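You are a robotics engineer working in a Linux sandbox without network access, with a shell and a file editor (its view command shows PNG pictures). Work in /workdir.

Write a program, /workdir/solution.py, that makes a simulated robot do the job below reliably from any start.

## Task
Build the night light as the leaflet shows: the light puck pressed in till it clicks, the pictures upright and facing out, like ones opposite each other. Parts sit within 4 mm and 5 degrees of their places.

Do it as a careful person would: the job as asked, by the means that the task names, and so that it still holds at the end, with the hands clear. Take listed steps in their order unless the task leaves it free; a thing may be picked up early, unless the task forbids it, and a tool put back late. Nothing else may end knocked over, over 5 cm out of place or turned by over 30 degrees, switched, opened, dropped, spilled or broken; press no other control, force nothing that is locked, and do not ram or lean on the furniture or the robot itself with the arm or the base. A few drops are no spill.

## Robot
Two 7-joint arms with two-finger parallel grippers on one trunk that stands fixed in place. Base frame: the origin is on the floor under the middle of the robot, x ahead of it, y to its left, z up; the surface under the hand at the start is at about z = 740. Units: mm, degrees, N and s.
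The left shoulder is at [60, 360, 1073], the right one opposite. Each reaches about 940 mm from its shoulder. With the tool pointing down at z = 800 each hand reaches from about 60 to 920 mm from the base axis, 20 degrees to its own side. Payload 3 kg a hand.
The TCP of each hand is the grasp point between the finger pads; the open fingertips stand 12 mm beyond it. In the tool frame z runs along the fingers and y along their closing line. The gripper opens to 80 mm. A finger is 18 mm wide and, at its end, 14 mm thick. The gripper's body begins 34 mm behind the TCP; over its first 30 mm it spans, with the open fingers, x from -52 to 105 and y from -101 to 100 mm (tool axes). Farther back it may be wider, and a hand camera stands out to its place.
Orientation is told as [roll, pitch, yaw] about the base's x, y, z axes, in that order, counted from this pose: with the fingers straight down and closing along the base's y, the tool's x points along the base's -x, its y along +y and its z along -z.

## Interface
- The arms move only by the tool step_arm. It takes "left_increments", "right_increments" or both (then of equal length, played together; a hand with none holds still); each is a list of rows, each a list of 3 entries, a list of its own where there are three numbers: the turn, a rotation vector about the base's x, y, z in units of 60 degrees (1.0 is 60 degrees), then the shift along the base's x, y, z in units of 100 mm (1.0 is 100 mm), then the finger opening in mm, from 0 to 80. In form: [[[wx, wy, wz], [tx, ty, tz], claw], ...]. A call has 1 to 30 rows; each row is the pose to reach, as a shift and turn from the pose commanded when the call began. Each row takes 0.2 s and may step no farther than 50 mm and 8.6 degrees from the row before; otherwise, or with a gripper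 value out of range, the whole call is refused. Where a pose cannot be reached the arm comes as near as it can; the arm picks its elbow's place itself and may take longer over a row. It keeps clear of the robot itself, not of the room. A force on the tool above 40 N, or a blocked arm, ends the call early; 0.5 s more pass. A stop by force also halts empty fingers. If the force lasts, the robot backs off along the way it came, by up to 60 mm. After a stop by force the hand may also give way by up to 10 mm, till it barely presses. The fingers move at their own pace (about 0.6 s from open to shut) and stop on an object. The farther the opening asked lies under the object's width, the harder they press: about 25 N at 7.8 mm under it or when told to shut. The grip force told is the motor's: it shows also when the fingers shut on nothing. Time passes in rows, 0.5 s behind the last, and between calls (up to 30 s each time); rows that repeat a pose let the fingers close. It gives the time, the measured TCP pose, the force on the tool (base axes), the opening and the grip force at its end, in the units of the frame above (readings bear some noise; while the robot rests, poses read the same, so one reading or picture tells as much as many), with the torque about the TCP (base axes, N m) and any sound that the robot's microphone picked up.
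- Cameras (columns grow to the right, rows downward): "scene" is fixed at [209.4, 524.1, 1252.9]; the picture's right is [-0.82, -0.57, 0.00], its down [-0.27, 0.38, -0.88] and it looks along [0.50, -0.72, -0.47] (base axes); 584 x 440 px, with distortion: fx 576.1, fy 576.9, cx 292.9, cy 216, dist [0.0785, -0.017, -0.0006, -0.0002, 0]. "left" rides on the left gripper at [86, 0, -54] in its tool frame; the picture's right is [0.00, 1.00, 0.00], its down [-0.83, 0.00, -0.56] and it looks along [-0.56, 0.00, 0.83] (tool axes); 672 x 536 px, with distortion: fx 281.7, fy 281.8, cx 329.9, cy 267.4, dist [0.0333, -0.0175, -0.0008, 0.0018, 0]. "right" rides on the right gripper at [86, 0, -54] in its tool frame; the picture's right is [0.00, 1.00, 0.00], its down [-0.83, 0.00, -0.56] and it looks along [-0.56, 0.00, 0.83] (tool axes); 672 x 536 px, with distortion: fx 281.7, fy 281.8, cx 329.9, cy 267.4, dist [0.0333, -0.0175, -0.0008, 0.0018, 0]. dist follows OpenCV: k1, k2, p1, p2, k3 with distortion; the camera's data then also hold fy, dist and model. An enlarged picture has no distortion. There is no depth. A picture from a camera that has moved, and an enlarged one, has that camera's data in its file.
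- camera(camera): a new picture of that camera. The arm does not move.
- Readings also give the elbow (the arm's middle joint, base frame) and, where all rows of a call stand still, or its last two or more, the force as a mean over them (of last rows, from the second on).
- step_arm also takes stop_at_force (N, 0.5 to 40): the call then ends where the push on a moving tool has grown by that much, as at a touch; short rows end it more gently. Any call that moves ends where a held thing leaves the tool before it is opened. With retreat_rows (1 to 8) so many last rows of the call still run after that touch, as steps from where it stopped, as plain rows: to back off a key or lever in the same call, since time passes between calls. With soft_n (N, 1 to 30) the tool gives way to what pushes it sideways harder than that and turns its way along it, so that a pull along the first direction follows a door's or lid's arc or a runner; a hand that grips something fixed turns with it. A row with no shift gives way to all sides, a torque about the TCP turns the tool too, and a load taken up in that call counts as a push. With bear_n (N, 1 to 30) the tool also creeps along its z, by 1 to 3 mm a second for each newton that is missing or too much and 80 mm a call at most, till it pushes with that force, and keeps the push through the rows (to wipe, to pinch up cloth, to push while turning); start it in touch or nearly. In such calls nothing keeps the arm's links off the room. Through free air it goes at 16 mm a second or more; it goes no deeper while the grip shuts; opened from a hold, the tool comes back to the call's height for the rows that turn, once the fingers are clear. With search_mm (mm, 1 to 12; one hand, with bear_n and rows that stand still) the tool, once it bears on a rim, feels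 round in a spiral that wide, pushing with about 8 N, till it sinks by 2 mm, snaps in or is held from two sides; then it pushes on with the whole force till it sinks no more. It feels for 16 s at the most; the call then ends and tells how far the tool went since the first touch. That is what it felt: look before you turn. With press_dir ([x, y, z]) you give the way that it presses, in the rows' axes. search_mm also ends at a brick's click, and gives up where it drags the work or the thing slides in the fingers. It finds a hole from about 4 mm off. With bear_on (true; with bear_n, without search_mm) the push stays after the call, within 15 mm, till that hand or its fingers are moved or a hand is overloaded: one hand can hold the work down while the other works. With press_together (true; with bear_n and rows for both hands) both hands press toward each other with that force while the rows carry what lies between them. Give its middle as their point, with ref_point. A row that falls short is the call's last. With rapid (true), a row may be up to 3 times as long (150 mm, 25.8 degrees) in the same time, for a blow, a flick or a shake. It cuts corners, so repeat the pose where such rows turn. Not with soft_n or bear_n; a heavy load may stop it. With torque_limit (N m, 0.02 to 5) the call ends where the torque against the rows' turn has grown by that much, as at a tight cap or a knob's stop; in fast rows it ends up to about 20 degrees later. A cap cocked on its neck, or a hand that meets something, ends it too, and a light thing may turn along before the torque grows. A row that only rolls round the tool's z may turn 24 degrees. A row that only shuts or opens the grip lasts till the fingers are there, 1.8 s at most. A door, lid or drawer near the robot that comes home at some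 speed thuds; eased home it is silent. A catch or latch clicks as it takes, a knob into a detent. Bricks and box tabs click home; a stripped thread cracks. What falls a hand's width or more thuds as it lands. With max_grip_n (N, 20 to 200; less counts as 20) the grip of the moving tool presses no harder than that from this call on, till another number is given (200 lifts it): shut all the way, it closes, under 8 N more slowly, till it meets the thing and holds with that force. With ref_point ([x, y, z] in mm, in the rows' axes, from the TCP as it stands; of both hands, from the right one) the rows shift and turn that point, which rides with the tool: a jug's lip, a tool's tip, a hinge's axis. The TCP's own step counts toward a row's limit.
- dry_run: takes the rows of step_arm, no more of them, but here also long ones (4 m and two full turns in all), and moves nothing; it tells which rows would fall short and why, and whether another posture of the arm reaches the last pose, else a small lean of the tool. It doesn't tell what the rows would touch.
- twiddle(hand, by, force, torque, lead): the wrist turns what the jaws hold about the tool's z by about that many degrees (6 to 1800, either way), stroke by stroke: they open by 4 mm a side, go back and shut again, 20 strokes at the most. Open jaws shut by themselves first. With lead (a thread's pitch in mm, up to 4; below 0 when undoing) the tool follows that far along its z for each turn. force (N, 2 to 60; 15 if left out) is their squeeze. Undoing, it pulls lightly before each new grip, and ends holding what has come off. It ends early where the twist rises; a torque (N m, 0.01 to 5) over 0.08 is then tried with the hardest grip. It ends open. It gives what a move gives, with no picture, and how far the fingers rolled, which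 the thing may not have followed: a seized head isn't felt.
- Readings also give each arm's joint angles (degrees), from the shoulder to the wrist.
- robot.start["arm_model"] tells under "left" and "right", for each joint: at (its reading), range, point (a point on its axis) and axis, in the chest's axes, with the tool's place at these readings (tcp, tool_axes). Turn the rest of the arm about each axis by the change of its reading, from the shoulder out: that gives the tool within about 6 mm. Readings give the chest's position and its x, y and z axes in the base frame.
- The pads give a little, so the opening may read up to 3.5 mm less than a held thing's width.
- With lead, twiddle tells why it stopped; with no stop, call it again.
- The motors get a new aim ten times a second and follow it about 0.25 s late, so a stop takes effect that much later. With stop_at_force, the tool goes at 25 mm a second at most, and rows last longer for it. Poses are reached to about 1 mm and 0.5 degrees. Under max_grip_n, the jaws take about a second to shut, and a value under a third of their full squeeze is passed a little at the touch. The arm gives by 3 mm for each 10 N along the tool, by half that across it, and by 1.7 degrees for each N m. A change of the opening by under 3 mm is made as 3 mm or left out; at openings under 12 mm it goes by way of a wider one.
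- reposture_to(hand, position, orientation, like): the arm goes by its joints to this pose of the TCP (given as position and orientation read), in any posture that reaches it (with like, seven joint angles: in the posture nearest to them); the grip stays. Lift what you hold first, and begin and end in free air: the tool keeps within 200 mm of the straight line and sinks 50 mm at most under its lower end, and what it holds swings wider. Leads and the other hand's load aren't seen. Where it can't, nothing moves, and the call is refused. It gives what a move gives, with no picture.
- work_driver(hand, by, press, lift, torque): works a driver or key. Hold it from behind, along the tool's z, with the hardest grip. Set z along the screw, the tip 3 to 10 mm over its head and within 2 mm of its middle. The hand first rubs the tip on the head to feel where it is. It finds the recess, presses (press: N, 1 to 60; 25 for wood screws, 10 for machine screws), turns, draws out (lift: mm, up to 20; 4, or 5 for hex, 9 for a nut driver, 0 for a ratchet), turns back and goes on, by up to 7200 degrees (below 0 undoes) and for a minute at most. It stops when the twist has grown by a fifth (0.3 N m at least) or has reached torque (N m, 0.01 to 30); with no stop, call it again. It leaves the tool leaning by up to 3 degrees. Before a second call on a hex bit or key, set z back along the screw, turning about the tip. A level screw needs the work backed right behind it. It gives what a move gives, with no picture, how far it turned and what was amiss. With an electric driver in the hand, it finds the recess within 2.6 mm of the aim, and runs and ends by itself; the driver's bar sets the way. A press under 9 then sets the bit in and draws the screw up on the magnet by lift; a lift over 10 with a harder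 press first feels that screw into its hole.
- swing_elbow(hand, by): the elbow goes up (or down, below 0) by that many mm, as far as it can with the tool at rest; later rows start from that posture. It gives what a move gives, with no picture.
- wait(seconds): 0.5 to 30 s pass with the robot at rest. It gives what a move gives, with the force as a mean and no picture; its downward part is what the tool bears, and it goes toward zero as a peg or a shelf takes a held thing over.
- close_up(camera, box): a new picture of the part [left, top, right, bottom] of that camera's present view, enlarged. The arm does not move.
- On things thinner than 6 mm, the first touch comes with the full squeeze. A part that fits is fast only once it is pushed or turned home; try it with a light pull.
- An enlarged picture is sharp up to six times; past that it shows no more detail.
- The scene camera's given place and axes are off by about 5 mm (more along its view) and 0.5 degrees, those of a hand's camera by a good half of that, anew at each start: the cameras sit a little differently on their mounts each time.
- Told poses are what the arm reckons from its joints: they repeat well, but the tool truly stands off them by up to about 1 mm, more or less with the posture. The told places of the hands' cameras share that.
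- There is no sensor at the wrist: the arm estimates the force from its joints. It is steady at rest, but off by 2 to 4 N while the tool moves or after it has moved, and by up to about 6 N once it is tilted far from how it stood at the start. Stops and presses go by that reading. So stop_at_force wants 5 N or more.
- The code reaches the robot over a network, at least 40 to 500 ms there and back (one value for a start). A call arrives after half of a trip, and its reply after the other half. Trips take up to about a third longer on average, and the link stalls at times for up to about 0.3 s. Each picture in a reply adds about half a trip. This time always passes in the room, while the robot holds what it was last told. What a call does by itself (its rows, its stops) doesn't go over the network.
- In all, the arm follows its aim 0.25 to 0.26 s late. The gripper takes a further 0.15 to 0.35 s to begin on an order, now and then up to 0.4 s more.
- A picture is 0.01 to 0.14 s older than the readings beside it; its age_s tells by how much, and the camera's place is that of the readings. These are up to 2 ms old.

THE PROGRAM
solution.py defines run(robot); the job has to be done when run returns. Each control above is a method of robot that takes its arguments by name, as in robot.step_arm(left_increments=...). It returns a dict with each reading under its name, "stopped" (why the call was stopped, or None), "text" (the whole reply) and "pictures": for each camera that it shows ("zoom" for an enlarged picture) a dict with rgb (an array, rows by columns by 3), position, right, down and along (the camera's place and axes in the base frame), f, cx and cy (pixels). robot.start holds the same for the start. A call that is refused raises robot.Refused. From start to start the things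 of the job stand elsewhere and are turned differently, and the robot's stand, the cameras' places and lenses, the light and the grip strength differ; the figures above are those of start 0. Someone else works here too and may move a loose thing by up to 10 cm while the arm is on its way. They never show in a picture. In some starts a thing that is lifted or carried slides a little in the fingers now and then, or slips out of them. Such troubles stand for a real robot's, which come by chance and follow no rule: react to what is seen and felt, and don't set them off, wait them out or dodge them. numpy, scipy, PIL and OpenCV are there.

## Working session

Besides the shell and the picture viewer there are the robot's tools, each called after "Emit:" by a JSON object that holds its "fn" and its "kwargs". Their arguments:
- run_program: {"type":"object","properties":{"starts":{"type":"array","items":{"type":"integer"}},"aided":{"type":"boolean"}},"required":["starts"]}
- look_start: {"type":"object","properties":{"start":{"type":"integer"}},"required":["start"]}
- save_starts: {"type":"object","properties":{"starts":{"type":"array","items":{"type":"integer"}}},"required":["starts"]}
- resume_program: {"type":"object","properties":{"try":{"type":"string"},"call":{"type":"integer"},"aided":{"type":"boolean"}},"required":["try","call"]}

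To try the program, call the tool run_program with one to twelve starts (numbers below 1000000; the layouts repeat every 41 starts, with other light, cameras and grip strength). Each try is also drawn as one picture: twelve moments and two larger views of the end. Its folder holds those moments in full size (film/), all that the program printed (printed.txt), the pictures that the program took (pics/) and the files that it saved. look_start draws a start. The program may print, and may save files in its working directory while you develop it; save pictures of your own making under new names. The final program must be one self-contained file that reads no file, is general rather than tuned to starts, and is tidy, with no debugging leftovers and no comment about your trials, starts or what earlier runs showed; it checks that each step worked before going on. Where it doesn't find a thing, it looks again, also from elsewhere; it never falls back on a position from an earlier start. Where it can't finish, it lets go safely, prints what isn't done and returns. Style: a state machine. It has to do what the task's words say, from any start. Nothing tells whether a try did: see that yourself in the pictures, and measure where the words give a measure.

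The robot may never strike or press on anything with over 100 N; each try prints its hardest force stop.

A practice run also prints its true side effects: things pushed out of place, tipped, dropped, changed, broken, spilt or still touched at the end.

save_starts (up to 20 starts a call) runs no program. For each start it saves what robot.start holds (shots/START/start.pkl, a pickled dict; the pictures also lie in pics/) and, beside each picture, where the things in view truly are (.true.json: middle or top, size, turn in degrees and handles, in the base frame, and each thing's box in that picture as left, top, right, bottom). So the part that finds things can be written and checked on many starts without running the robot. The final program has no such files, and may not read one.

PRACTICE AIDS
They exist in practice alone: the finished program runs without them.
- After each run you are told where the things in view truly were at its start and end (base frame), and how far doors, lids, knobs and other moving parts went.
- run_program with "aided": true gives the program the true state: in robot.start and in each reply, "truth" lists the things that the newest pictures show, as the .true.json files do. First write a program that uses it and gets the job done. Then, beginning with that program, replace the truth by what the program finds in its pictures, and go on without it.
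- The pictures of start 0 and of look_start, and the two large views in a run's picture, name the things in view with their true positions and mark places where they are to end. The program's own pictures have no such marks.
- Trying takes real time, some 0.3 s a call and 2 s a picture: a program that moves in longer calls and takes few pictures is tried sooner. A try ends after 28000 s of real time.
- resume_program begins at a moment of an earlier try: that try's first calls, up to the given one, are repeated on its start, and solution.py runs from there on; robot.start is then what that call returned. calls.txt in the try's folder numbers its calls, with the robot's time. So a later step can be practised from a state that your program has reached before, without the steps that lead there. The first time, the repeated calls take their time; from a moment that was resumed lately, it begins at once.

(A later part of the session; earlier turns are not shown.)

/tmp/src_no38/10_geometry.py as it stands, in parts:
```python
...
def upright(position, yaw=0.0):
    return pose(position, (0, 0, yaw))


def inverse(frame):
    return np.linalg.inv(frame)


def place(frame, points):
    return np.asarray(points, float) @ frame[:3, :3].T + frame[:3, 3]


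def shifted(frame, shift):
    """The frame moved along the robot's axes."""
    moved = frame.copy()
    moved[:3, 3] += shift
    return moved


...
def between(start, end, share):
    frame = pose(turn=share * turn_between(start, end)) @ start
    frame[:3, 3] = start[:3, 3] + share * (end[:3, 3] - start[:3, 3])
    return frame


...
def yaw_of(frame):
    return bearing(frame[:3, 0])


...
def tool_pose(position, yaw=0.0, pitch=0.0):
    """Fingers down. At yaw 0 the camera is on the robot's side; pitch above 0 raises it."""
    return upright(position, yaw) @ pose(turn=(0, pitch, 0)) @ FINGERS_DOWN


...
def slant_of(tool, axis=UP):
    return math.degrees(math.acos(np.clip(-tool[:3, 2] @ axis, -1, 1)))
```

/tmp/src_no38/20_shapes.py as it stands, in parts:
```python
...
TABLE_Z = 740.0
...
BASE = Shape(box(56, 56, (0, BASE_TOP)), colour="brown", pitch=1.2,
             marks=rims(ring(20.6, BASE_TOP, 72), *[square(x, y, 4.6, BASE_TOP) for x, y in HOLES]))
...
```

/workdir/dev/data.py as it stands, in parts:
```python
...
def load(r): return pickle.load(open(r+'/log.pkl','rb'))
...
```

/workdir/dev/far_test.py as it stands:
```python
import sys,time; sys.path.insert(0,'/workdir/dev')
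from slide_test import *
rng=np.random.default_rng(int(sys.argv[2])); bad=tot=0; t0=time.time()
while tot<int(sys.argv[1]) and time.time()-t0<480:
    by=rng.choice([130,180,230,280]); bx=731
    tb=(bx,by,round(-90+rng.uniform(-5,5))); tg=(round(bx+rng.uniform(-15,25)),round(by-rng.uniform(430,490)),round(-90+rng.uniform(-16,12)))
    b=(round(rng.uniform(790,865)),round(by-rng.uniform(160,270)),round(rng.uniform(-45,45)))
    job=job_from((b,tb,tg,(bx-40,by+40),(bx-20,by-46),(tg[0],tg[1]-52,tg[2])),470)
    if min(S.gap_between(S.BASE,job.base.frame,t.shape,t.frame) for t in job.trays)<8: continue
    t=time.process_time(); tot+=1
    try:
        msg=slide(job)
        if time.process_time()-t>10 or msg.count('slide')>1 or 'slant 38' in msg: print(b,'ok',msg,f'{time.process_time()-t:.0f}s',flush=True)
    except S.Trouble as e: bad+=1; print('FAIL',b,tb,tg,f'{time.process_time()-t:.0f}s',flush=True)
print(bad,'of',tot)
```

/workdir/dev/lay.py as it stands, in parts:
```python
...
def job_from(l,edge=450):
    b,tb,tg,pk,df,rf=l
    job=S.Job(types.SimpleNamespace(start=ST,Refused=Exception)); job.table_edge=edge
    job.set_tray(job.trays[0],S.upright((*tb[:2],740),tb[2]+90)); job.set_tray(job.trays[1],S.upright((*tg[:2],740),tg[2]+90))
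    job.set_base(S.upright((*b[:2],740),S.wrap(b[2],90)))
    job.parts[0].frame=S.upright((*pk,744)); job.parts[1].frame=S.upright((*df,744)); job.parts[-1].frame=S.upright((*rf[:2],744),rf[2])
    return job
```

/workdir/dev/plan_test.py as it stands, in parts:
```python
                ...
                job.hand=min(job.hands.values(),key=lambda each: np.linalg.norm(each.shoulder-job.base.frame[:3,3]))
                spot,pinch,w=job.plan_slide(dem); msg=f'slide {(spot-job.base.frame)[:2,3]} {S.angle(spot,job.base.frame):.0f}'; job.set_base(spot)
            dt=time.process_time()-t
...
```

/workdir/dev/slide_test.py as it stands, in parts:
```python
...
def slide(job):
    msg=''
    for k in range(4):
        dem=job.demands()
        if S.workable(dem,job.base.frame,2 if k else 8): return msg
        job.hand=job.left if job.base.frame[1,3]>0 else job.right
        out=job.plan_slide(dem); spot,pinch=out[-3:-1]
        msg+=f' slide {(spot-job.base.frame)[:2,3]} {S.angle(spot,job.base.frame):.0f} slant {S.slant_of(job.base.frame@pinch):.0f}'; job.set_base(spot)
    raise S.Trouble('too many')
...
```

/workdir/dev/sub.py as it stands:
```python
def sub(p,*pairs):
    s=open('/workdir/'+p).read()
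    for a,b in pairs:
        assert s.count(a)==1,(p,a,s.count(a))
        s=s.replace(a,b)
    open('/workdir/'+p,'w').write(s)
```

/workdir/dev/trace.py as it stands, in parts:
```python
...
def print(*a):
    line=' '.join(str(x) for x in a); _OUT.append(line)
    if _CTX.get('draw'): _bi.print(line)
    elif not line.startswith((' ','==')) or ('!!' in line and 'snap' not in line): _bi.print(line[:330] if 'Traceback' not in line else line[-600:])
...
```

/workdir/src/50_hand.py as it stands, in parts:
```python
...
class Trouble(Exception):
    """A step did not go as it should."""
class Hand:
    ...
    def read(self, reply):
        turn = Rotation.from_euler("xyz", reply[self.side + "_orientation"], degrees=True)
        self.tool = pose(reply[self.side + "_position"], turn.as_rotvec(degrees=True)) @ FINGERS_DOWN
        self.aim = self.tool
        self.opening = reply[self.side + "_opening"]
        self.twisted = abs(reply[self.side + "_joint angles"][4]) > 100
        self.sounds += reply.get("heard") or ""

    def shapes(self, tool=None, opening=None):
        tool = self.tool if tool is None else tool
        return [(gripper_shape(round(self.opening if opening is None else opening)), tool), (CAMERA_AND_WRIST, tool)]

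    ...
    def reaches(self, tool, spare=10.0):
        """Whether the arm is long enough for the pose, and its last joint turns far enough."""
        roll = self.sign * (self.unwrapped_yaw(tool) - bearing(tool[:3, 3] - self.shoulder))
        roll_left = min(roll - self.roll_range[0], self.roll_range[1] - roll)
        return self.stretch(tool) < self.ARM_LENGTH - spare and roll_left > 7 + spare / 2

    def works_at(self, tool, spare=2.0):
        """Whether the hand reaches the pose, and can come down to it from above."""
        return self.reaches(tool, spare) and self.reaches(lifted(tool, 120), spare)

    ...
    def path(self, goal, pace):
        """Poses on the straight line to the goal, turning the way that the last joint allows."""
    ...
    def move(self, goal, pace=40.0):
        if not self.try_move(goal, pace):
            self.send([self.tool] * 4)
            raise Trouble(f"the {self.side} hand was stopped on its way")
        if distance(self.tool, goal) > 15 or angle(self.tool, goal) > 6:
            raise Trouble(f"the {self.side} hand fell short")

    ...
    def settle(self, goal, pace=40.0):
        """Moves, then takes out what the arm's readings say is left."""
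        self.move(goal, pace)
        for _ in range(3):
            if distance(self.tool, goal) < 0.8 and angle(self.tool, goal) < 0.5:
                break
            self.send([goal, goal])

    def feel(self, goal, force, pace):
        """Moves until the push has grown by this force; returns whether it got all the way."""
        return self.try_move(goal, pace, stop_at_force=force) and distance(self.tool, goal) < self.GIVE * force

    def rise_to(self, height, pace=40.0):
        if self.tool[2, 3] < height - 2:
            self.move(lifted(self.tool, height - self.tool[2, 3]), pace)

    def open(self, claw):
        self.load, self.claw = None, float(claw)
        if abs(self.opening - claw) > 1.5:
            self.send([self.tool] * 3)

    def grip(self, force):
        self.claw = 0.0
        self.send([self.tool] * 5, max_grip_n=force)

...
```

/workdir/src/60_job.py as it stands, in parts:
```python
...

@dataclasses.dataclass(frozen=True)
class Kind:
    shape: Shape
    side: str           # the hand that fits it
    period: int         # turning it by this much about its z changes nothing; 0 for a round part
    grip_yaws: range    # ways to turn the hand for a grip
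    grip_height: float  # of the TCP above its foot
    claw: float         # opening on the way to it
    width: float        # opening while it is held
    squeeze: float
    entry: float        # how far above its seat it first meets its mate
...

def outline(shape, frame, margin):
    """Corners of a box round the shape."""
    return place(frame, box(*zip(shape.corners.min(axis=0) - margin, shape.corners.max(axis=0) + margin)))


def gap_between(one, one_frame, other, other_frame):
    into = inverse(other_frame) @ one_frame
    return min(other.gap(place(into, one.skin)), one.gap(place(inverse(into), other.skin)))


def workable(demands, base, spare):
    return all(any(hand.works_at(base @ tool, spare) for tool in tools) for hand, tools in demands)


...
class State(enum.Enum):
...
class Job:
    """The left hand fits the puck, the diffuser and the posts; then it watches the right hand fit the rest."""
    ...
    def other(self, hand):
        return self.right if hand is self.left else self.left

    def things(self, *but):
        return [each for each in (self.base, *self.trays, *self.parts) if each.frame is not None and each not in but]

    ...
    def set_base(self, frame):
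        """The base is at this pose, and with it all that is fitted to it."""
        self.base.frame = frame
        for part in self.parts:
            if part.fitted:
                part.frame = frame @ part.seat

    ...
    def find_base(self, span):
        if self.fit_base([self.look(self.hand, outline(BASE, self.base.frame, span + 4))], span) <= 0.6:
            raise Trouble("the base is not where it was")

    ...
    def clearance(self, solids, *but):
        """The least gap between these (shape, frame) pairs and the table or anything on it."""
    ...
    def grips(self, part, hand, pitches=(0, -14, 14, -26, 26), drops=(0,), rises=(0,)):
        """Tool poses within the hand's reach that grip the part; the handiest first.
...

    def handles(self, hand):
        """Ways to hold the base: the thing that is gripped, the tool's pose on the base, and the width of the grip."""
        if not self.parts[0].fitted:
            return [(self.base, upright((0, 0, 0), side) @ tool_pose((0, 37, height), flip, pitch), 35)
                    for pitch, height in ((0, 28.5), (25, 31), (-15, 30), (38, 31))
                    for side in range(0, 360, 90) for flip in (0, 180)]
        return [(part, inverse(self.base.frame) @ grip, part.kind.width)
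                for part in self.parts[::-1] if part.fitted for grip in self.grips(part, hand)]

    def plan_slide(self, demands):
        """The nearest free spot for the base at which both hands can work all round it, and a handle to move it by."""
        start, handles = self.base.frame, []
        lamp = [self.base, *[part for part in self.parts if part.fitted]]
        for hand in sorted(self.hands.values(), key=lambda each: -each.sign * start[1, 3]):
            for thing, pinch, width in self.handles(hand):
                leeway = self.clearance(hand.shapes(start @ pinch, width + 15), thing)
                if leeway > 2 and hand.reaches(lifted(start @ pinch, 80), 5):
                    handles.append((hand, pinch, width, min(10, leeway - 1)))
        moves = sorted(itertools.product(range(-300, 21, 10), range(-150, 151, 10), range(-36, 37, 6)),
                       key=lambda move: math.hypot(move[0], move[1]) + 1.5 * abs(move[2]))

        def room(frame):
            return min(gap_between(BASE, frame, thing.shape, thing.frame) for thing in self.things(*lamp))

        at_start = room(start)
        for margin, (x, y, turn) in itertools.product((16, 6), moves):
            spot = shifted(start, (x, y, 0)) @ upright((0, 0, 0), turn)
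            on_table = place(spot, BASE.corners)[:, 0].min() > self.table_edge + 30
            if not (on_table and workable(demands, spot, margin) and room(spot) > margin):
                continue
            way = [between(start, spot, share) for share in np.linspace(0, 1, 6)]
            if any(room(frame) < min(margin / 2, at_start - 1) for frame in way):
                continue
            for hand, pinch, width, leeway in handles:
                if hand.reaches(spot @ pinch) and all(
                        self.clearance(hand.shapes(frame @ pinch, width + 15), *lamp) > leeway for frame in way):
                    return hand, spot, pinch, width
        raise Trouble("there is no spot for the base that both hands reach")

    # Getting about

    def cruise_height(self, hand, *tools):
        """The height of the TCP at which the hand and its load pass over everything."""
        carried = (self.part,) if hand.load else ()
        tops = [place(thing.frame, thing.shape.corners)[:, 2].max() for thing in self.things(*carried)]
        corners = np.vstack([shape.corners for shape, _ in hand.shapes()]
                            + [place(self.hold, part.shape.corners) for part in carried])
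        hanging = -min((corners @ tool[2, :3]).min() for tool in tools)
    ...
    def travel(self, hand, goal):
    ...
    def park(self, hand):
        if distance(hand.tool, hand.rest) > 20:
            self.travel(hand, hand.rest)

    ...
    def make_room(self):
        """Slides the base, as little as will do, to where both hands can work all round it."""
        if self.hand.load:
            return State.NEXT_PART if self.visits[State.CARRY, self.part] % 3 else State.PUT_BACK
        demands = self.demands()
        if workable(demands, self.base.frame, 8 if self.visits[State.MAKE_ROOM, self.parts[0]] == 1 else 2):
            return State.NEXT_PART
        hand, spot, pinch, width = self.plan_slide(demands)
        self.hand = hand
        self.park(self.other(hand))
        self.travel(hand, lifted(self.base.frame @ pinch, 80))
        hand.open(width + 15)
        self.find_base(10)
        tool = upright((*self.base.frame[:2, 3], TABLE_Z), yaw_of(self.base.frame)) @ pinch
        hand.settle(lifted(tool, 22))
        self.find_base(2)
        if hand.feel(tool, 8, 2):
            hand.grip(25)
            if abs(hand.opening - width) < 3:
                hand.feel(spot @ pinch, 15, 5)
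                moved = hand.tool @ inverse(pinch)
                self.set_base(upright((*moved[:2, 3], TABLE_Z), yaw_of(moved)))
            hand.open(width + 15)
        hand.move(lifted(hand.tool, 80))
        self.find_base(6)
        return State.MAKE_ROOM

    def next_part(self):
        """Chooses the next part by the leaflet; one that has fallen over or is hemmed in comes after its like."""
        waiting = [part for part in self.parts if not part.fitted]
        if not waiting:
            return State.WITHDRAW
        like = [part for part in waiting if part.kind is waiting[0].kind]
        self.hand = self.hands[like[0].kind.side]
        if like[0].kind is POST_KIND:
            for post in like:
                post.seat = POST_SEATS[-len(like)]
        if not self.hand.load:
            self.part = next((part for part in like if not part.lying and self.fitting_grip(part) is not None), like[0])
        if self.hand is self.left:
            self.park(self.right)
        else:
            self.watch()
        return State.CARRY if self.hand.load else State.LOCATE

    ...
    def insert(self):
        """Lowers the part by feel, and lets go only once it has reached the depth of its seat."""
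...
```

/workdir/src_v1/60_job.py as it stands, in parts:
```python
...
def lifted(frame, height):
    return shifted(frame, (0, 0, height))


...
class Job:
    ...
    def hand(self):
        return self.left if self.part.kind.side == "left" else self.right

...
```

```bash
cd /workdir; for s in 51 92; do echo == $s; grep -v '^    shows' runs/031_start$s/trace.txt | cut -c1-175 | tail -n +8 | grep -v 'fit.*\(PUCK\|DIFF\|ROOF\|pads\)'; done; python3 - <<'E'
import pickle
for s in (51,92):
    st,log=pickle.load(open(f'/workdir/runs/031_start{s}/log.pkl','rb'))
    for i,(n,k,r) in enumerate(log):
        if n=='step_arm' and (r['stopped'] or 'out of reach' in r['text']): print(s,i+1,[l for l in r['text'].split('\n') if 'reach' in l or 'stop' in l])
E
```

```text
== 51
== make_room puck [6] cpu 8
    [7] r [ 419.9 -399.  1059.5] [ 0.1 -0.2  0.3] F [1.  0.7 0.5] o 80.0 0.0    q [ -4 -33  -2 152  -1  60  -6]
    [8] l [ 659.8  129.8 1070.4] [  -0.2   35.3 -140.4] F [ 1.1  0.5 -0.2] o 80.0 0.0    q [ 10  12  19 110 -46  55 -86]
    [9] l [ 659.2  129.7 1069.6] [  -0.5   37.8 -161.1] F [ 0.9  0.3 -0.6] o 80.0 0.1    q [   7    7   18  118  -50   37 -100]
    [10] l [830.6 -47.  875.1] [   0.1   37.9 -160.8] F [ 1.5 -0.4  0.3] o 80.0 0.0    q [  26   72   16   41  -56   52 -103]
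    [11] l [830.9 -47.8 852. ] [   0.3   38.  -160.7] F [ 1.4 -0.6  0.3] o 80.0 0.1    q [  26   76   15   38  -56   51 -104]
    [12] l [830.9 -47.7 852. ] [   0.2   38.  -160.8] F [ 1.7 -0.5  0.2] o 49.9 0.1    q [  26   76   15   38  -56   51 -104]
    fit[13] BASE at [841.05 -79.95 740.11] yaw 19.9 lean [0. 0.] moved [-1.45  2.55  0.11] [0.   0.   0.94] support 0.94
    [14] l [827.2 -43.5 793.4] [   0.    38.1 -160.4] F [ 1.3 -0.9 -1.2] o 49.9 0.0    q [  29   87   12   25  -52   51 -105]
    [15] l [826.9 -43.7 793.5] [  -0.1   38.  -160.4] F [ 1.  -0.8 -0.9] o 49.9 0.0    q [  29   87   11   25  -52   51 -105]
    [16] l [826.9 -43.7 793.5] [  -0.1   38.  -160.4] F [ 1.1 -0.8 -0.9] o 49.9 0.0    q [  29   87   11   25  -52   51 -105]
    [17] l [826.9 -43.7 793.5] [  -0.1   38.  -160.4] F [ 1.  -0.7 -0.9] o 49.9 0.0    q [  29   87   11   25  -52   51 -105]
    fit[18] BASE at [841.06 -80.02 740.11] yaw 20.0 lean [0. 0.] moved [ 0.01 -0.07 -0.  ] [0.   0.   0.05] support 1.00
    [19] l [824.5 -41.8 772.1] [   0.3   38.1 -160.4] F [ 2.  -0.6 -0.3] o 49.9 0.1 {'stop_at_force': 8}   q [  36   90  -16   25  -22   46 -109]
    [20] l [822.9 -40.2 853. ] [   0.3   38.3 -160.9] F [ 1.4  0.  -0.7] o 49.9 0.2    q [  40   69  -16   51  -25   40 -108]
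    fit[21] BASE at [841.15 -80.39 740.5 ] yaw 19.9 lean [0. 0.] moved [ 0.09 -0.38  0.39] [ 0.    0.   -0.05] support 0.89
== make_room puck [21] cpu 14
    [22] l [821.3 -38.  877.3] [   0.3   38.3 -161.4] F [ 1.2 -0.7  0.2] o 49.9 0.1    q [  40   65  -16   55  -25   40 -109]
    [23] l [ 485.2  328.6 1030. ] [  0.6   6.3 -27.2] F [-0.5  0.   0.8] o 49.9 0.1    q [ 43 -19 -36 140 -15  62 -10]
    [24] l [ 418.2  402.2 1060.1] [ 0.3  0.1 -0.7] F [0.8 0.4 0.4] o 49.9 0.0    q [ 27 -38 -31 151 -21  64  10]
    [25] r [ 701.6 -154.5  933.4] [  0.2  26.6 138.2] F [ 0.  -0.8 -0.4] o 80.0 0.1    q [ 14  27   8 106 -42  43 -87]
    [26] r [828.9 -46.3 876.9] [  -0.3   37.7 -160.3] F [-0.8  0.1 -0.5] o 80.0 0.1    q [   3   57   22   77  -52   15 -144]
    [27] r [828.7 -45.6 851.7] [   0.    38.4 -160.2] F [ 0.2  2.4 -0.7] o 80.0 0.0    q [   5   59   19   76  -54   13 -141]
    [28] r [828.5 -45.5 850.1] [   0.    38.3 -160.3] F [-0.8  1.8 -0.7] o 49.9 0.1    q [   5   60   19   75  -54   13 -141]
    fit[29] BASE at [840.71 -79.74 740.31] yaw 19.8 lean [0. 0.] moved [-0.44  0.65 -0.19] [ 0.    0.   -0.09] support 0.92
    [30] r [828.2 -45.4 793.9] [  -0.4   37.8 -160. ] F [-0.2  0.1 -0.5] o 49.9 0.1    q [   7   67   17   70  -54   10 -141]
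    [31] r [828.3 -44.7 792.6] [   0.2   37.9 -160.1] F [-0.2  0.4 -1.1] o 49.9 0.0    q [   8   67   16   70  -55   10 -139]
    fit[32] BASE at [841.12 -79.78 739.72] yaw 19.8 lean [0. 0.] moved [ 0.42 -0.03 -0.59] [-0. -0.  0.] support 0.98
    [33] r [828.1 -44.6 770.5] [   0.2   37.9 -160.1] F [-0.2  1.2 -0.4] o 49.9 0.1 {'stop_at_force': 8}   q [   9   70   15   68  -55   10 -139]
    [34] r [828.3 -44.9 770.6] [   0.1   38.  -160.1] F [-1.4  0.2 -0.6] o 35.1 23.7 {'max_grip_n': 25}   q [   9   70   15   68  -55    9 -139]
    [35] r [728.7 -48.3 771.2] [  -0.3   37.9 -151.9] F [ 0.6  1.1 -0.9] o 35.1 23.7 {'stop_at_force': 15}   q [  20   56   -5   91  -67  -11 -119]
    [36] r [632.5 -50.8 770.8] [  -0.1   38.3 -143.5] F [ 0.8  0.8 -0.4] o 35.1 24.1 {'stop_at_force': 15}   q [  42   51  -26  114  -46  -31 -134]
    [37] r [618.  -50.7 771.3] [   0.1   37.9 -141.8] F [ 0.4  1.5 -0.4] o 35.1 23.8 {'stop_at_force': 15}   q [  40   49  -22  117  -44  -31 -140]
    [38] r [618.2 -50.7 772.4] [   0.1   37.8 -141.8] F [-0.2  0.9 -2.1] o 49.9 0.0    q [  40   49  -22  117  -44  -31 -140]
    [39] r [618.6 -51.8 852.9] [   0.3   37.9 -141.8] F [0.  0.3 0.3] o 49.9 0.0    q [  35   35  -18  121  -56  -23 -134]
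    fit[40] BASE at [642.   -80.3  740.55] yaw 38.4 lean [0. 0.] moved [ 1.16 -0.43  0.55] [0.   0.   0.24] support 0.91
== make_room puck [40] cpu 22
== withdraw puck [40] cpu 22
    [41] r [618.4 -51.6 852.4] [   0.3   37.9 -141.7] F [-0.4  0.4 -0.8] o 58.0 0.0    q [  35   35  -18  121  -56  -23 -134]
    [42] r [617.9 -51.1 940.2] [   0.4   37.8 -141.7] F [-1.   0.2 -1.5] o 58.0 0.1    q [  -7   24   27  124  -64   -3 -138]
    [43] r [618.  -50.9 940.3] [   0.3   37.9 -141.7] F [-1.   0.1 -1.4] o 80.0 0.1    q [  -6   24   27  124  -64   -3 -138]
    [44] r [ 490.3 -275.6 1017.7] [ 0.  13.6 77.2] F [ 0.6  0.9 -1.1] o 80.0 0.0    q [  2 -12  13 139 -11  59 -56]
    [45] r [ 419.7 -400.6 1059.3] [ 0.1 -0.3  0. ] F [ 0.2  1.5 -1.1] o 80.0 0.1    q [-13 -33   6 152   4  60 -10]
    [46] l [ 416.8  404.1 1060.2] [ 0.7  0.4 -0.8] F [0. 0. 0.] o 58.0 0.2    q [ 28 -39 -32 151 -22  65  11]
    [47] l [ 415.   406.8 1060.3] [ 1.   0.8 -1.3] F [ 0.8  0.4 -0.5] o 80.0 0.0    q [ 27 -39 -32 151 -22  66  10]
Not fitted: puck, diffuser, post, post, post, post, panel, panel, panel, panel, roof
== 92
== make_room puck [6] cpu 8
    [7] l [ 419.7  400.4 1059.2] [-0.4 -0.1  0.2] F [0.7 0.4 1.3] o 79.9 0.0    q [ -1 -33  -6 152  -3  60  -4]
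    [8] r [800.3 -91.5 875.8] [ -0.2  38.2 108.7] F [-1.6 -2.  -1.3] o 79.9 0.0    q [ 27  69   4  40 -42  81 -69]
    [9] r [799.9 -92.5 850.9] [ -0.1  37.7 109.2] F [ 0.7 -0.8 -0.9] o 79.9 0.1    q [ 26  71   4  41 -42  79 -69]
    [10] r [799.7 -92.6 850.6] [ -0.1  37.7 109.2] F [ 0.9 -1.4 -1.4] o 50.0 0.0    q [ 26  71   4  41 -42  79 -69]
    fit[11] BASE at [840.69 -79.75 739.38] yaw 20.0 lean [-0.  0.] moved [ 5.69  0.25 -0.62] [-0.    0.    0.96] support 0.88
    [12] r [802.7 -92.7 802.7] [  0.2  38.  110.2] F [ 1.5 -2.  -0.5] o 50.0 0.0    q [ 28  83   3  26 -41  81 -72]
    [13] r [802.8 -92.8 802.9] [  0.2  38.  110.2] F [ 1.5 -2.  -0.5] o 50.0 0.1    q [ 28  83   3  26 -41  81 -72]
MAKE_ROOM: the right hand was stopped on its way
== survey puck [13] cpu 11
    [14] r [802.8 -92.8 802.9] [  0.2  38.  110.2] F [ 1.5 -2.  -0.5] o 58.1 0.0    q [ 28  83   3  26 -41  81 -72]
    [15] r [802.7 -93.2 939.2] [  0.3  37.9 110.8] F [-1.5 -1.4 -1.3] o 58.1 0.0    q [ 28  63   0  42 -38  83 -74]
    [16] r [802.8 -93.1 940.2] [  0.2  37.9 110.7] F [-1.3 -1.6 -1.1] o 79.9 0.1    q [ 28  63   0  42 -38  83 -74]
    [17] r [ 699.8 -129.8 1069.8] [  0.1  37.9 110.7] F [ 0.7 -0.8 -1.7] o 79.9 0.0    q [ 28  27   2  84 -39  79 -69]
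    [18] r [ 699.7 -130.  1070.5] [ 0.3  0.  -0.1] F [-1.2 -1.4  0.7] o 79.9 0.0    q [24 24 -5 86  2 70 18]
    [19] l [ 700.6  199.1 1070.8] [ 0.3  0.3 -0.2] F [-1.   0.9  2. ] o 79.9 0.1    q [10 20  5 91 -2 69 15]
== make_room puck [21] cpu 18
    [22] l [ 420.2  400.5 1059.2] [ 0.2 -0.2  0.3] F [-1.3 -0.8  0.3] o 79.9 0.0    q [ -1 -33  -5 152  -3  60  -4]
    [23] r [730.4 -77.  876. ] [ -0.1  38.2 109.1] F [-0.4 -2.2 -0.7] o 79.9 0.0    q [ 32  51  -1  72 -39  71 -60]
    [24] r [730.1 -76.9 851.2] [ -0.2  38.1 108.6] F [ 0.  -1.8 -0.8] o 79.9 0.0    q [ 32  54  -1  71 -39  70 -59]
    [25] r [729.7 -77.1 850.5] [  0.2  37.7 108.9] F [ 0.4 -1.4 -0.5] o 50.0 0.1    q [ 32  54  -1  71 -39  70 -59]
    fit[26] BASE at [765.45 -65.6  739.45] yaw 20.1 lean [-0.  0.] moved [ 0.45 -0.6  -0.55] [-0.    0.    1.14] support 0.87
    [27] r [731.1 -78.3 793.4] [ -0.1  38.  109.9] F [ 0.3 -1.4 -1.9] o 50.0 0.0    q [ 32  60  -2  70 -40  66 -57]
    fit[28] BASE at [765.99 -65.88 739.96] yaw 20.1 lean [-0. -0.] moved [ 0.54 -0.28  0.51] [-0.   -0.   -0.05] support 0.84
    [29] r [731.  -77.9 771.1] [ -0.1  37.9 110.5] F [ 0.2 -2.  -0.6] o 50.0 0.1 {'stop_at_force': 8}   q [ 32  62  -2  68 -40  64 -57]
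    [30] r [731.  -77.9 771.1] [ -0.1  37.9 110.5] F [ 0.1 -2.  -0.6] o 35.1 20.9 {'max_grip_n': 25}   q [ 32  62  -2  68 -40  64 -57]
    [31] r [630.5 -71.4 770.3] [  0.2  38.2 114.2] F [ 0.5 -2.3 -1.4] o 35.1 21.2 {'stop_at_force': 15}   q [ 36  47  -1  95 -46  56 -46]
    [32] r [622.  -70.8 770.7] [ -0.2  38.1 115.3] F [-0.1 -2.3 -1.3] o 35.1 21.2 {'stop_at_force': 15}   q [ 36  46  -2  98 -47  54 -46]
    [33] r [622.1 -70.8 770.9] [ -0.2  38.  115.3] F [ 1.1 -2.9 -1.5] o 50.0 0.0    q [ 36  46  -2  98 -47  54 -46]
    [34] r [622.1 -70.9 851.8] [ -0.2  38.  115.3] F [ 0.1 -1.6 -0.3] o 50.0 0.0    q [ 36  36   0 101 -45  59 -50]
    fit[35] BASE at [656.46 -55.89 739.43] yaw 24.8 lean [-0.  0.] moved [ 0.95 -0.96 -0.57] [-0.   0.  -0.6] support 0.87
== make_room puck [35] cpu 20
== withdraw puck [35] cpu 20
    [36] r [622.2 -70.8 851.8] [ -0.2  38.  115.3] F [ 0.1 -1.8 -0.7] o 58.1 0.1    q [ 36  36   0 101 -45  59 -50]
    [37] r [621.8 -71.  939. ] [ -0.1  38.  115.3] F [ 1.  -1.  -2.3] o 58.1 0.0    q [ 36  28   1 102 -42  66 -56]
    [38] r [622.  -70.4 939.7] [ -0.2  38.  115.3] F [ 0.6 -1.  -1.7] o 79.9 0.1    q [ 36  28   1 102 -42  66 -56]
    [39] r [ 420.1 -400.6 1059.6] [ 0.2  0.2 -0.2] F [-0.7  0.3  0.4] o 79.9 0.0    q [  8 -33 -14 152  -8  61   1]
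Not fitted: puck, diffuser, post, post, post, post, panel, panel, panel, panel, roof
92 12 ['right hand out of reach, approached as far as the arm can: row 2 (row 2: the arm is stretched; short by 10.0 mm and 0.0 degrees)']
```

```bash
cd /workdir; python3 - <<'E'
import sys; sys.path.insert(0,'dev')
from sub import sub
sub('src/60_job.py',('if leeway > 2 and hand.reaches(lifted(start @ pinch, 80), 5):','if leeway > 2 and hand.works_at(start @ pinch):'))
E
(timeout 570 python3 dev/far_test.py 120 1 > /tmp/s1.txt &  timeout 570 python3 dev/slide_test.py 8 2 > /tmp/s2.txt; wait); cut -c1-170 /tmp/s1.txt /tmp/s2.txt
```

```text
(857, -26, 8) ok  slide [-200.  -20.] 12 slant 38 5s
(855, 0, 28) ok  slide [-160.   10.] 0 slant 38 3s
(863, -15, 26) ok  slide [-170.   30.] 0 slant 38 3s
FAIL (862, -63, -15) (731, np.int64(180), -95) (749, -254, -103) 20s
FAIL (863, 51, 10) (731, np.int64(230), -92) (738, -224, -96) 31s
(844, -125, -41) ok  slide [-170.   80.] 6 slant 15 18s
(859, -24, -25) ok  slide [-270.   10.] 24 slant 38 10s
FAIL (864, 15, 29) (731, np.int64(180), -94) (729, -307, -79) 61s
(863, 30, -22) ok  slide [-160.  -10.] 0 slant 38 2s
(861, -18, -19) ok  slide [-160.   20.] 0 slant 38 3s
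(855, 22, -20) ok  slide [-160.    0.] 30 slant 38 4s
FAIL (850, -17, -14) (731, np.int64(180), -87) (744, -261, -83) 64s
(848, 8, 40) ok  slide [-200.  -70.] 12 slant 38 5s
(865, 87, -3) ok  slide [-270.   10.] 36 slant 25 12s
(862, 27, 23) ok  slide [-170.    0.] 0 slant 38 2s
(864, -45, 7) ok  slide [-190.   20.] 12 slant 38 2s
4 of 113
10 (852, -15, 27) ok  slide [-200.  -60.] 24 slant 25 33s
0 of 240
```

```bash
cd /workdir; rm -rf /tmp/src_b; cp -r src /tmp/src_b; sed -i 's/, (38, 31))/, (-25, 31), (38, 31))/' /tmp/src_b/60_job.py; cat > /tmp/t.py <<'E'
import sys; sys.path.insert(0,'/workdir/dev')
from slide_test import *
for b,tb,tg in [((862,-63,-15),(731,180,-95),(749,-254,-103)),((863,51,10),(731,230,-92),(738,-224,-96)),((864,15,29),(731,180,-94),(729,-307,-79)),((850,-17,-14),(731,180,-87),(744,-261,-83))]:
    job=job_from((b,tb,tg,(691,tb[1]+40),(711,tb[1]-46),(tg[0],tg[1]-52,tg[2])),470)
    try: print(b,slide(job))
    except S.Trouble: print(b,'FAIL')
E
SRC=/tmp/src_b python3 /tmp/t.py
cat > dev/twist.py <<'E'
# ---- development only: takes the wrist for turned over after the slide ----
def _np(self):
    self.hand.rise_to(940); self.hand.twisted=True
    self.travel(self.hand,tool_pose((600,200*self.hand.sign,1000)))
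    return State.WITHDRAW
Job.next_part=_np
E
python3 build.py trace twist
```

```text
(862, -63, -15) FAIL
(863, 51, 10) FAIL
(864, 15, 29) FAIL
(850, -17, -14)  slide [-160.   10.] 0 slant 25
```

Emit:
{"fn": "run_program", "kwargs": {"starts": [24], "aided": true}}

```text
start 24: the program ran to its end; ended at 81 s after 31 calls; force stops 0; side effects: none; picture: runs/032_start24/film.png
truly, at the start (base frame, mm): lamp base middle [840.0, 44.0, 750.0], turned 107.0 degrees; yellow diffuser middle [711.0, 184.0, 772.0], turned 59.0 degrees; lamp post middle [786.0, 296.0, 794.0], turned -90.0 degrees; lamp post middle [786.0, 252.0, 794.0], turned -90.0 degrees; lamp post middle [786.0, 208.0, 794.0], turned -90.0 degrees; lamp post middle [786.0, 164.0, 794.0], turned -90.0 degrees; whale panel middle [817.0, -134.0, 785.0], turned -86.0 degrees; jellyfish panel middle [771.0, -137.0, 785.0], turned -86.0 degrees; jellyfish panel middle [679.0, -143.0, 785.0], turned -86.0 degrees; whale panel middle [725.0, -140.0, 785.0], turned -86.0 degrees; lamp roof middle [755.0, -257.0, 768.0], turned -86.0 degrees; light puck middle [673.0, 286.0, 761.0], turned 42.0 degrees; green lamp tray middle [752.0, -205.0, 751.0], turned -86.0 degrees; beige lamp tray middle [731.0, 230.0, 749.0], turned -90.0 degrees
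truly, at the end (base frame, mm): lamp base middle [691.0, 34.0, 750.0], turned 109.0 degrees; yellow diffuser middle [711.0, 184.0, 772.0], turned 59.0 degrees; lamp post middle [786.0, 296.0, 794.0], turned -90.0 degrees; lamp post middle [786.0, 252.0, 794.0], turned -90.0 degrees; lamp post middle [786.0, 208.0, 794.0], turned -90.0 degrees; lamp post middle [786.0, 164.0, 794.0], turned -90.0 degrees; whale panel middle [817.0, -134.0, 785.0], turned -86.0 degrees; jellyfish panel middle [771.0, -137.0, 785.0], turned -86.0 degrees; jellyfish panel middle [679.0, -143.0, 785.0], turned -86.0 degrees; whale panel middle [725.0, -140.0, 785.0], turned -86.0 degrees; lamp roof middle [755.0, -257.0, 768.0], turned -86.0 degrees; light puck middle [673.0, 286.0, 761.0], turned 42.0 degrees
MAKE_ROOM: there is no spot for the base that both hands reach
Not fitted: puck, diffuser, post, post, post, post, panel, panel, panel, panel, roof
```

```bash
cd /workdir; grep -v '^    shows' runs/032_start24/trace.txt | cut -c1-200 | tail -n +8 | grep -v 'fit.*\(PUCK\|DIFF\|ROOF\|pads\)'
```

```text
== make_room puck [6] cpu 7
MAKE_ROOM: there is no spot for the base that both hands reach
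== survey puck [6] cpu 31
    [7] l [ 700.   200.7 1070.8] [ 0.2 -0.1 -0.1] F [ 0.6 -0.4  0.1] o 80.0 0.0    q [11 20  4 92 -2 68 15]
    [8] r [ 700.5 -129.7 1069.8] [-0.1  0.6 -0.3] F [-0.9 -0.2 -0.7] o 80.0 0.1    q [15 24  6 85 -2 71 21]
== make_room puck [10] cpu 37
    [11] r [ 419.3 -399.9 1058.7] [ 0.1 -0.4  0. ] F [-1.8 -0.5  0.6] o 80.0 0.0    q [  1 -33  -7 152  -4  60  -3]
    [12] l [805.2  33.3 874.9] [  0.  -14.8 -71.2] F [ 1.  -1.6 -1.1] o 80.0 0.0    q [ 10  61  20  58  -7  54 -49]
    [13] l [805.1  32.1 849.5] [ -0.1 -15.2 -70.5] F [ 0.6 -0.5  0.1] o 80.0 0.1    q [ 11  63  20  58  -7  51 -48]
    [14] l [805.   32.3 849.6] [ -0.1 -15.2 -70.5] F [ 0.6 -0.5  0.3] o 50.0 0.0    q [ 11  63  20  58  -7  51 -48]
    fit[15] BASE at [840.24  44.69 740.21] yaw 17.0 lean [ 0. -0.] moved [ 0.24 -0.31  0.21] [ 0.   -0.   -1.99] support 0.99
    [16] l [804.4  33.5 792. ] [ -0.1 -15.1 -73.3] F [-0.2 -0.7 -0.7] o 50.0 0.1    q [ 11  70  19  54  -7  49 -52]
    fit[17] BASE at [839.85  44.54 740.29] yaw 17.0 lean [ 0. -0.] moved [-0.39 -0.15  0.08] [ 0. -0. -0.] support 0.99
    [18] l [805.8  34.3 770.1] [  0.1 -15.  -72.9] F [ 1.9 -2.4 -0.3] o 50.0 0.1 {'stop_at_force': 8}   q [ 12  73  19  52  -8  48 -52]
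    [19] l [805.3  34.5 769.6] [  0.1 -15.  -72.9] F [ 1.6 -2.7 -0.3] o 35.0 23.7 {'max_grip_n': 25}   q [ 12  73  19  52  -8  48 -52]
    [20] l [708.3  27.5 769.8] [ -0.1 -15.1 -71.8] F [ 0.6 -1.1 -1.1] o 35.0 24.4 {'stop_at_force': 15}   q [  9  54  20  89  -8  29 -46]
    [21] l [655.   22.1 771.2] [  0.2 -15.  -70.9] F [ 0.9 -1.5 -1.7] o 35.0 23.2 {'stop_at_force': 15}   q [ 10  48  19 102  -8  22 -42]
    [22] l [655.2  22.7 770.5] [  0.2 -15.  -70.9] F [ 0.5 -1.8 -1.1] o 50.0 0.1    q [ 10  48  19 102  -8  22 -42]
    [23] l [655.   23.8 850. ] [  0.2 -14.9 -70.8] F [ 1.2 -0.9 -0.8] o 50.0 0.0    q [  7  38  22 105  -6  28 -42]
    fit[24] BASE at [691.18  35.08 740.14] yaw 19.1 lean [ 0. -0.] moved [1.13 0.81 0.14] [ 0.   -0.   -0.08] support 1.00
== make_room puck [24] cpu 39
    [25] l [655.3  23.4 940. ] [  0.1 -15.  -70.8] F [-0.1 -0.1 -1.4] o 50.0 0.0    q [  5  29  25 105  -3  37 -42]
    [26] l [ 654.8   22.8 1000.5] [  0.1 -15.  -70.8] F [ 0.3 -0.4 -0.8] o 50.0 0.1    q [  4  24  27 103  -1  44 -43]
    [27] l [ 419.9  400.4 1060. ] [ 0.  -0.1  0.1] F [-0.3  0.   0. ] o 50.0 0.2 {'hand': 'left', 'position': [420.0, 400.0, 1060.0], 'orientation': [0, 0, 0], 'like': [4.6, 1.3, -0.2, 116.0, 0.0, 62.
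    [28] l [600.1 199.3 999.8] [0.2 0.1 0. ] F [ 0.9 -0.9 -0.8] o 50.0 0.1    q [-17   9  35 120  -6  53  21]
== withdraw puck [28] cpu 39
    [29] l [ 600.   199.3 1000.1] [0.2 0.  0.1] F [ 0.9 -1.1 -0.8] o 58.0 0.0    q [-17   9  35 120  -6  53  21]
    [30] l [600.1 199.3 999.8] [0.2 0.  0.1] F [ 0.7 -1.2 -0.6] o 80.0 0.1    q [-17   9  35 120  -6  53  21]
    [31] l [ 419.8  400.2 1060.7] [-0.2  0.   0. ] F [ 0.8 -0.8 -1. ] o 80.0 0.1    q [-24 -34  16 152  11  62 -15]
Not fitted: puck, diffuser, post, post, post, post, panel, panel, panel, panel, roof
```

```bash
cd /workdir; python3 - <<'E'
import re
s=open('src/60_job.py').read()
a=s.index('    def handles(self, hand):'); b=s.index('    # Getting about')
s=s[:a]+'''    def handles(self, hand):
        """Ways to move the base, the best first.

        The bare base is pinched between its recess and a side, or else dragged with shut fingers in the recess.
        """
        if self.parts[0].fitted:
            return [Handle(part, inverse(self.base.frame) @ grip, part.kind.width + 15, part.kind.width)
                    for part in self.parts[::-1] if part.fitted for grip in self.grips(part, hand)]
        slants = (0, 28.5), (25, 31), (-15, 30), (38, 31)
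        pinches = [Handle(self.base, upright((0, 0, 0), side) @ tool_pose((0, 37, height), flip, pitch), 50, 35)
                   for pitch, height in slants[:3] for side in range(0, 360, 90) for flip in (0, 180)]
        return pinches + [Handle(self.base, tool_pose((0, 0, height), yaw, pitch), 0, 0)
                          for pitch, height in slants for yaw in range(0, 360, 30)]

    def plan_slide(self, demands):
        """The nearest free spot for the base at which both hands can work all round it, with a hand and a handle."""
        start, usable = self.base.frame, []
        lamp = [self.base, *[part for part in self.parts if part.fitted]]
        for hand in sorted(self.hands.values(), key=lambda each: -each.sign * start[1, 3]):
            for handle in self.handles(hand):
                leeway = self.clearance(hand.shapes(start @ handle.tool, handle.claw), handle.thing)
                if leeway > 4 and hand.works_at(start @ handle.tool, 5):
                    usable.append((hand, handle, min(10, leeway - 1)))
        moves = sorted(itertools.product(range(-300, 21, 10), range(-150, 151, 10), range(-36, 37, 6)),
                       key=lambda move: math.hypot(move[0], move[1]) + 1.5 * abs(move[2]))

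        def room(frame):
            return min(gap_between(BASE, frame, thing.shape, thing.frame) for thing in self.things(*lamp))

        at_start = room(start)
        for margin, (x, y, turn) in itertools.product((16, 6), moves):
            spot = shifted(start, (x, y, 0)) @ upright((0, 0, 0), turn)
            on_table = place(spot, BASE.corners)[:, 0].min() > self.table_edge + 30
            if not (on_table and workable(demands, spot, margin) and room(spot) > margin):
                continue
            way = [between(start, spot, share) for share in np.linspace(0, 1, 6)]
            if any(room(frame) < min(margin / 2, at_start - 1) for frame in way):
                continue
            for hand, handle, leeway in usable:
                gaps = (self.clearance(hand.shapes(frame @ handle.tool, handle.claw), *lamp) for frame in way)
                if (handle.width or not turn) and hand.reaches(spot @ handle.tool) and all(g > leeway for g in gaps):
                    return spot, hand, handle
        raise Trouble("there is no spot for the base that both hands reach")

'''+s[b:]
a=s.index('        hand, spot, pinch, width = self.plan_slide(demands)'); b=s.index('    def next_part(self):')
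s=s[:a]+'''        spot, self.hand, handle = self.plan_slide(demands)
        hand = self.hand
        self.park(self.other(hand))
        hand.open(80)
        self.travel(hand, lifted(self.base.frame @ handle.tool, 80))
        self.find_base(10)
        hand.open(handle.claw)
        tool = upright((*self.base.frame[:2, 3], TABLE_Z), yaw_of(self.base.frame)) @ handle.tool
        hand.settle(lifted(tool, 22))
        self.find_base(2)
        if hand.feel(tool, 8, 2):
            hand.grip(25)
            if abs(hand.opening - handle.width) < 3:
                hand.feel(spot @ handle.tool, 15, 5)
                moved = hand.tool @ inverse(handle.tool)
                self.set_base(upright((*moved[:2, 3], TABLE_Z), yaw_of(moved)))
            hand.open(handle.claw)
        hand.move(lifted(hand.tool, 80))
        hand.open(80)
        self.find_base(14)
        return State.MAKE_ROOM

'''+s[b:]
s=s.replace('''def outline(shape, frame, margin):''','''@dataclasses.dataclass(frozen=True)
class Handle:
    """A way to move the base."""
    thing: Thing        # what the fingers touch
    tool: np.ndarray    # the tool's pose, in the frame of the base
    claw: float         # opening on the way to it
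    width: float        # opening while it is held; 0 where the fingers only drag it, and so cannot turn it


def outline(shape, frame, margin):''')
open('src/60_job.py','w').write(s)
s=open('dev/slide_test.py').read()
s=s.replace("out=job.plan_slide(dem); spot,pinch=out[-3:-1]","spot,hand,h=job.plan_slide(dem); pinch=h.tool; msg+=' '+hand.side+(' pinch' if h.width else ' drag')")
open('dev/slide_test.py','w').write(s)
s=open('dev/plan_test.py').read()
s=s.replace("spot,pinch,w=job.plan_slide(dem)","spot,_,_=job.plan_slide(dem)")
open('dev/plan_test.py','w').write(s)
E
cat > dev/steep.py <<'E'
# ---- development only: only dragging, and stop after the slide ----
_h0=Job.handles
def _h(self,hand):
    hs=_h0(self,hand)
    if self.visits[State.MAKE_ROOM,self.parts[0]]>1: return hs
    least=[0,20,30][int(self.robot.start['right_position'][0]*10)%3]
    return [h for h in hs if not h.width and slant_of(h.tool)>=least]
Job.handles=_h
Job.next_part=lambda self: State.WITHDRAW
E
python3 build.py trace steep
(timeout 570 python3 dev/far_test.py 120 1 > /tmp/s1.txt &  timeout 570 python3 dev/slide_test.py 8 2 > /tmp/s2.txt; wait); cut -c1-170 /tmp/s1.txt /tmp/s2.txt
```

```text
FAIL (857, -26, 8) (731, np.int64(180), -87) (755, -259, -92) 17s
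(855, 0, 28) ok  left drag slide [-160.   10.] 0 slant 38 2s
FAIL (863, -15, 26) (731, np.int64(230), -92) (729, -219, -90) 22s
(853, -33, -43) ok  right drag slide [-160.   30.] 0 slant 38 2s
FAIL (862, -63, -15) (731, np.int64(180), -95) (749, -254, -103) 14s
FAIL (863, 51, 10) (731, np.int64(230), -92) (738, -224, -96) 21s
(844, -125, -41) ok  right pinch slide [-170.   80.] 6 slant 15 12s
FAIL (859, -24, -25) (731, np.int64(230), -94) (745, -233, -94) 18s
FAIL (864, 15, 29) (731, np.int64(180), -94) (729, -307, -79) 72s
FAIL (831, 15, -26) (731, np.int64(230), -87) (737, -208, -91) 26s
(863, 30, -22) ok  left drag slide [-160.  -10.] 0 slant 38 3s
FAIL (861, -18, -19) (731, np.int64(230), -88) (733, -217, -88) 74s
8 of 82
10 FAIL ((852, -15, 27), (707.0, 137.0, -94.0), (739.0, -325.0, -86.0)) 40s
1 of 240
```

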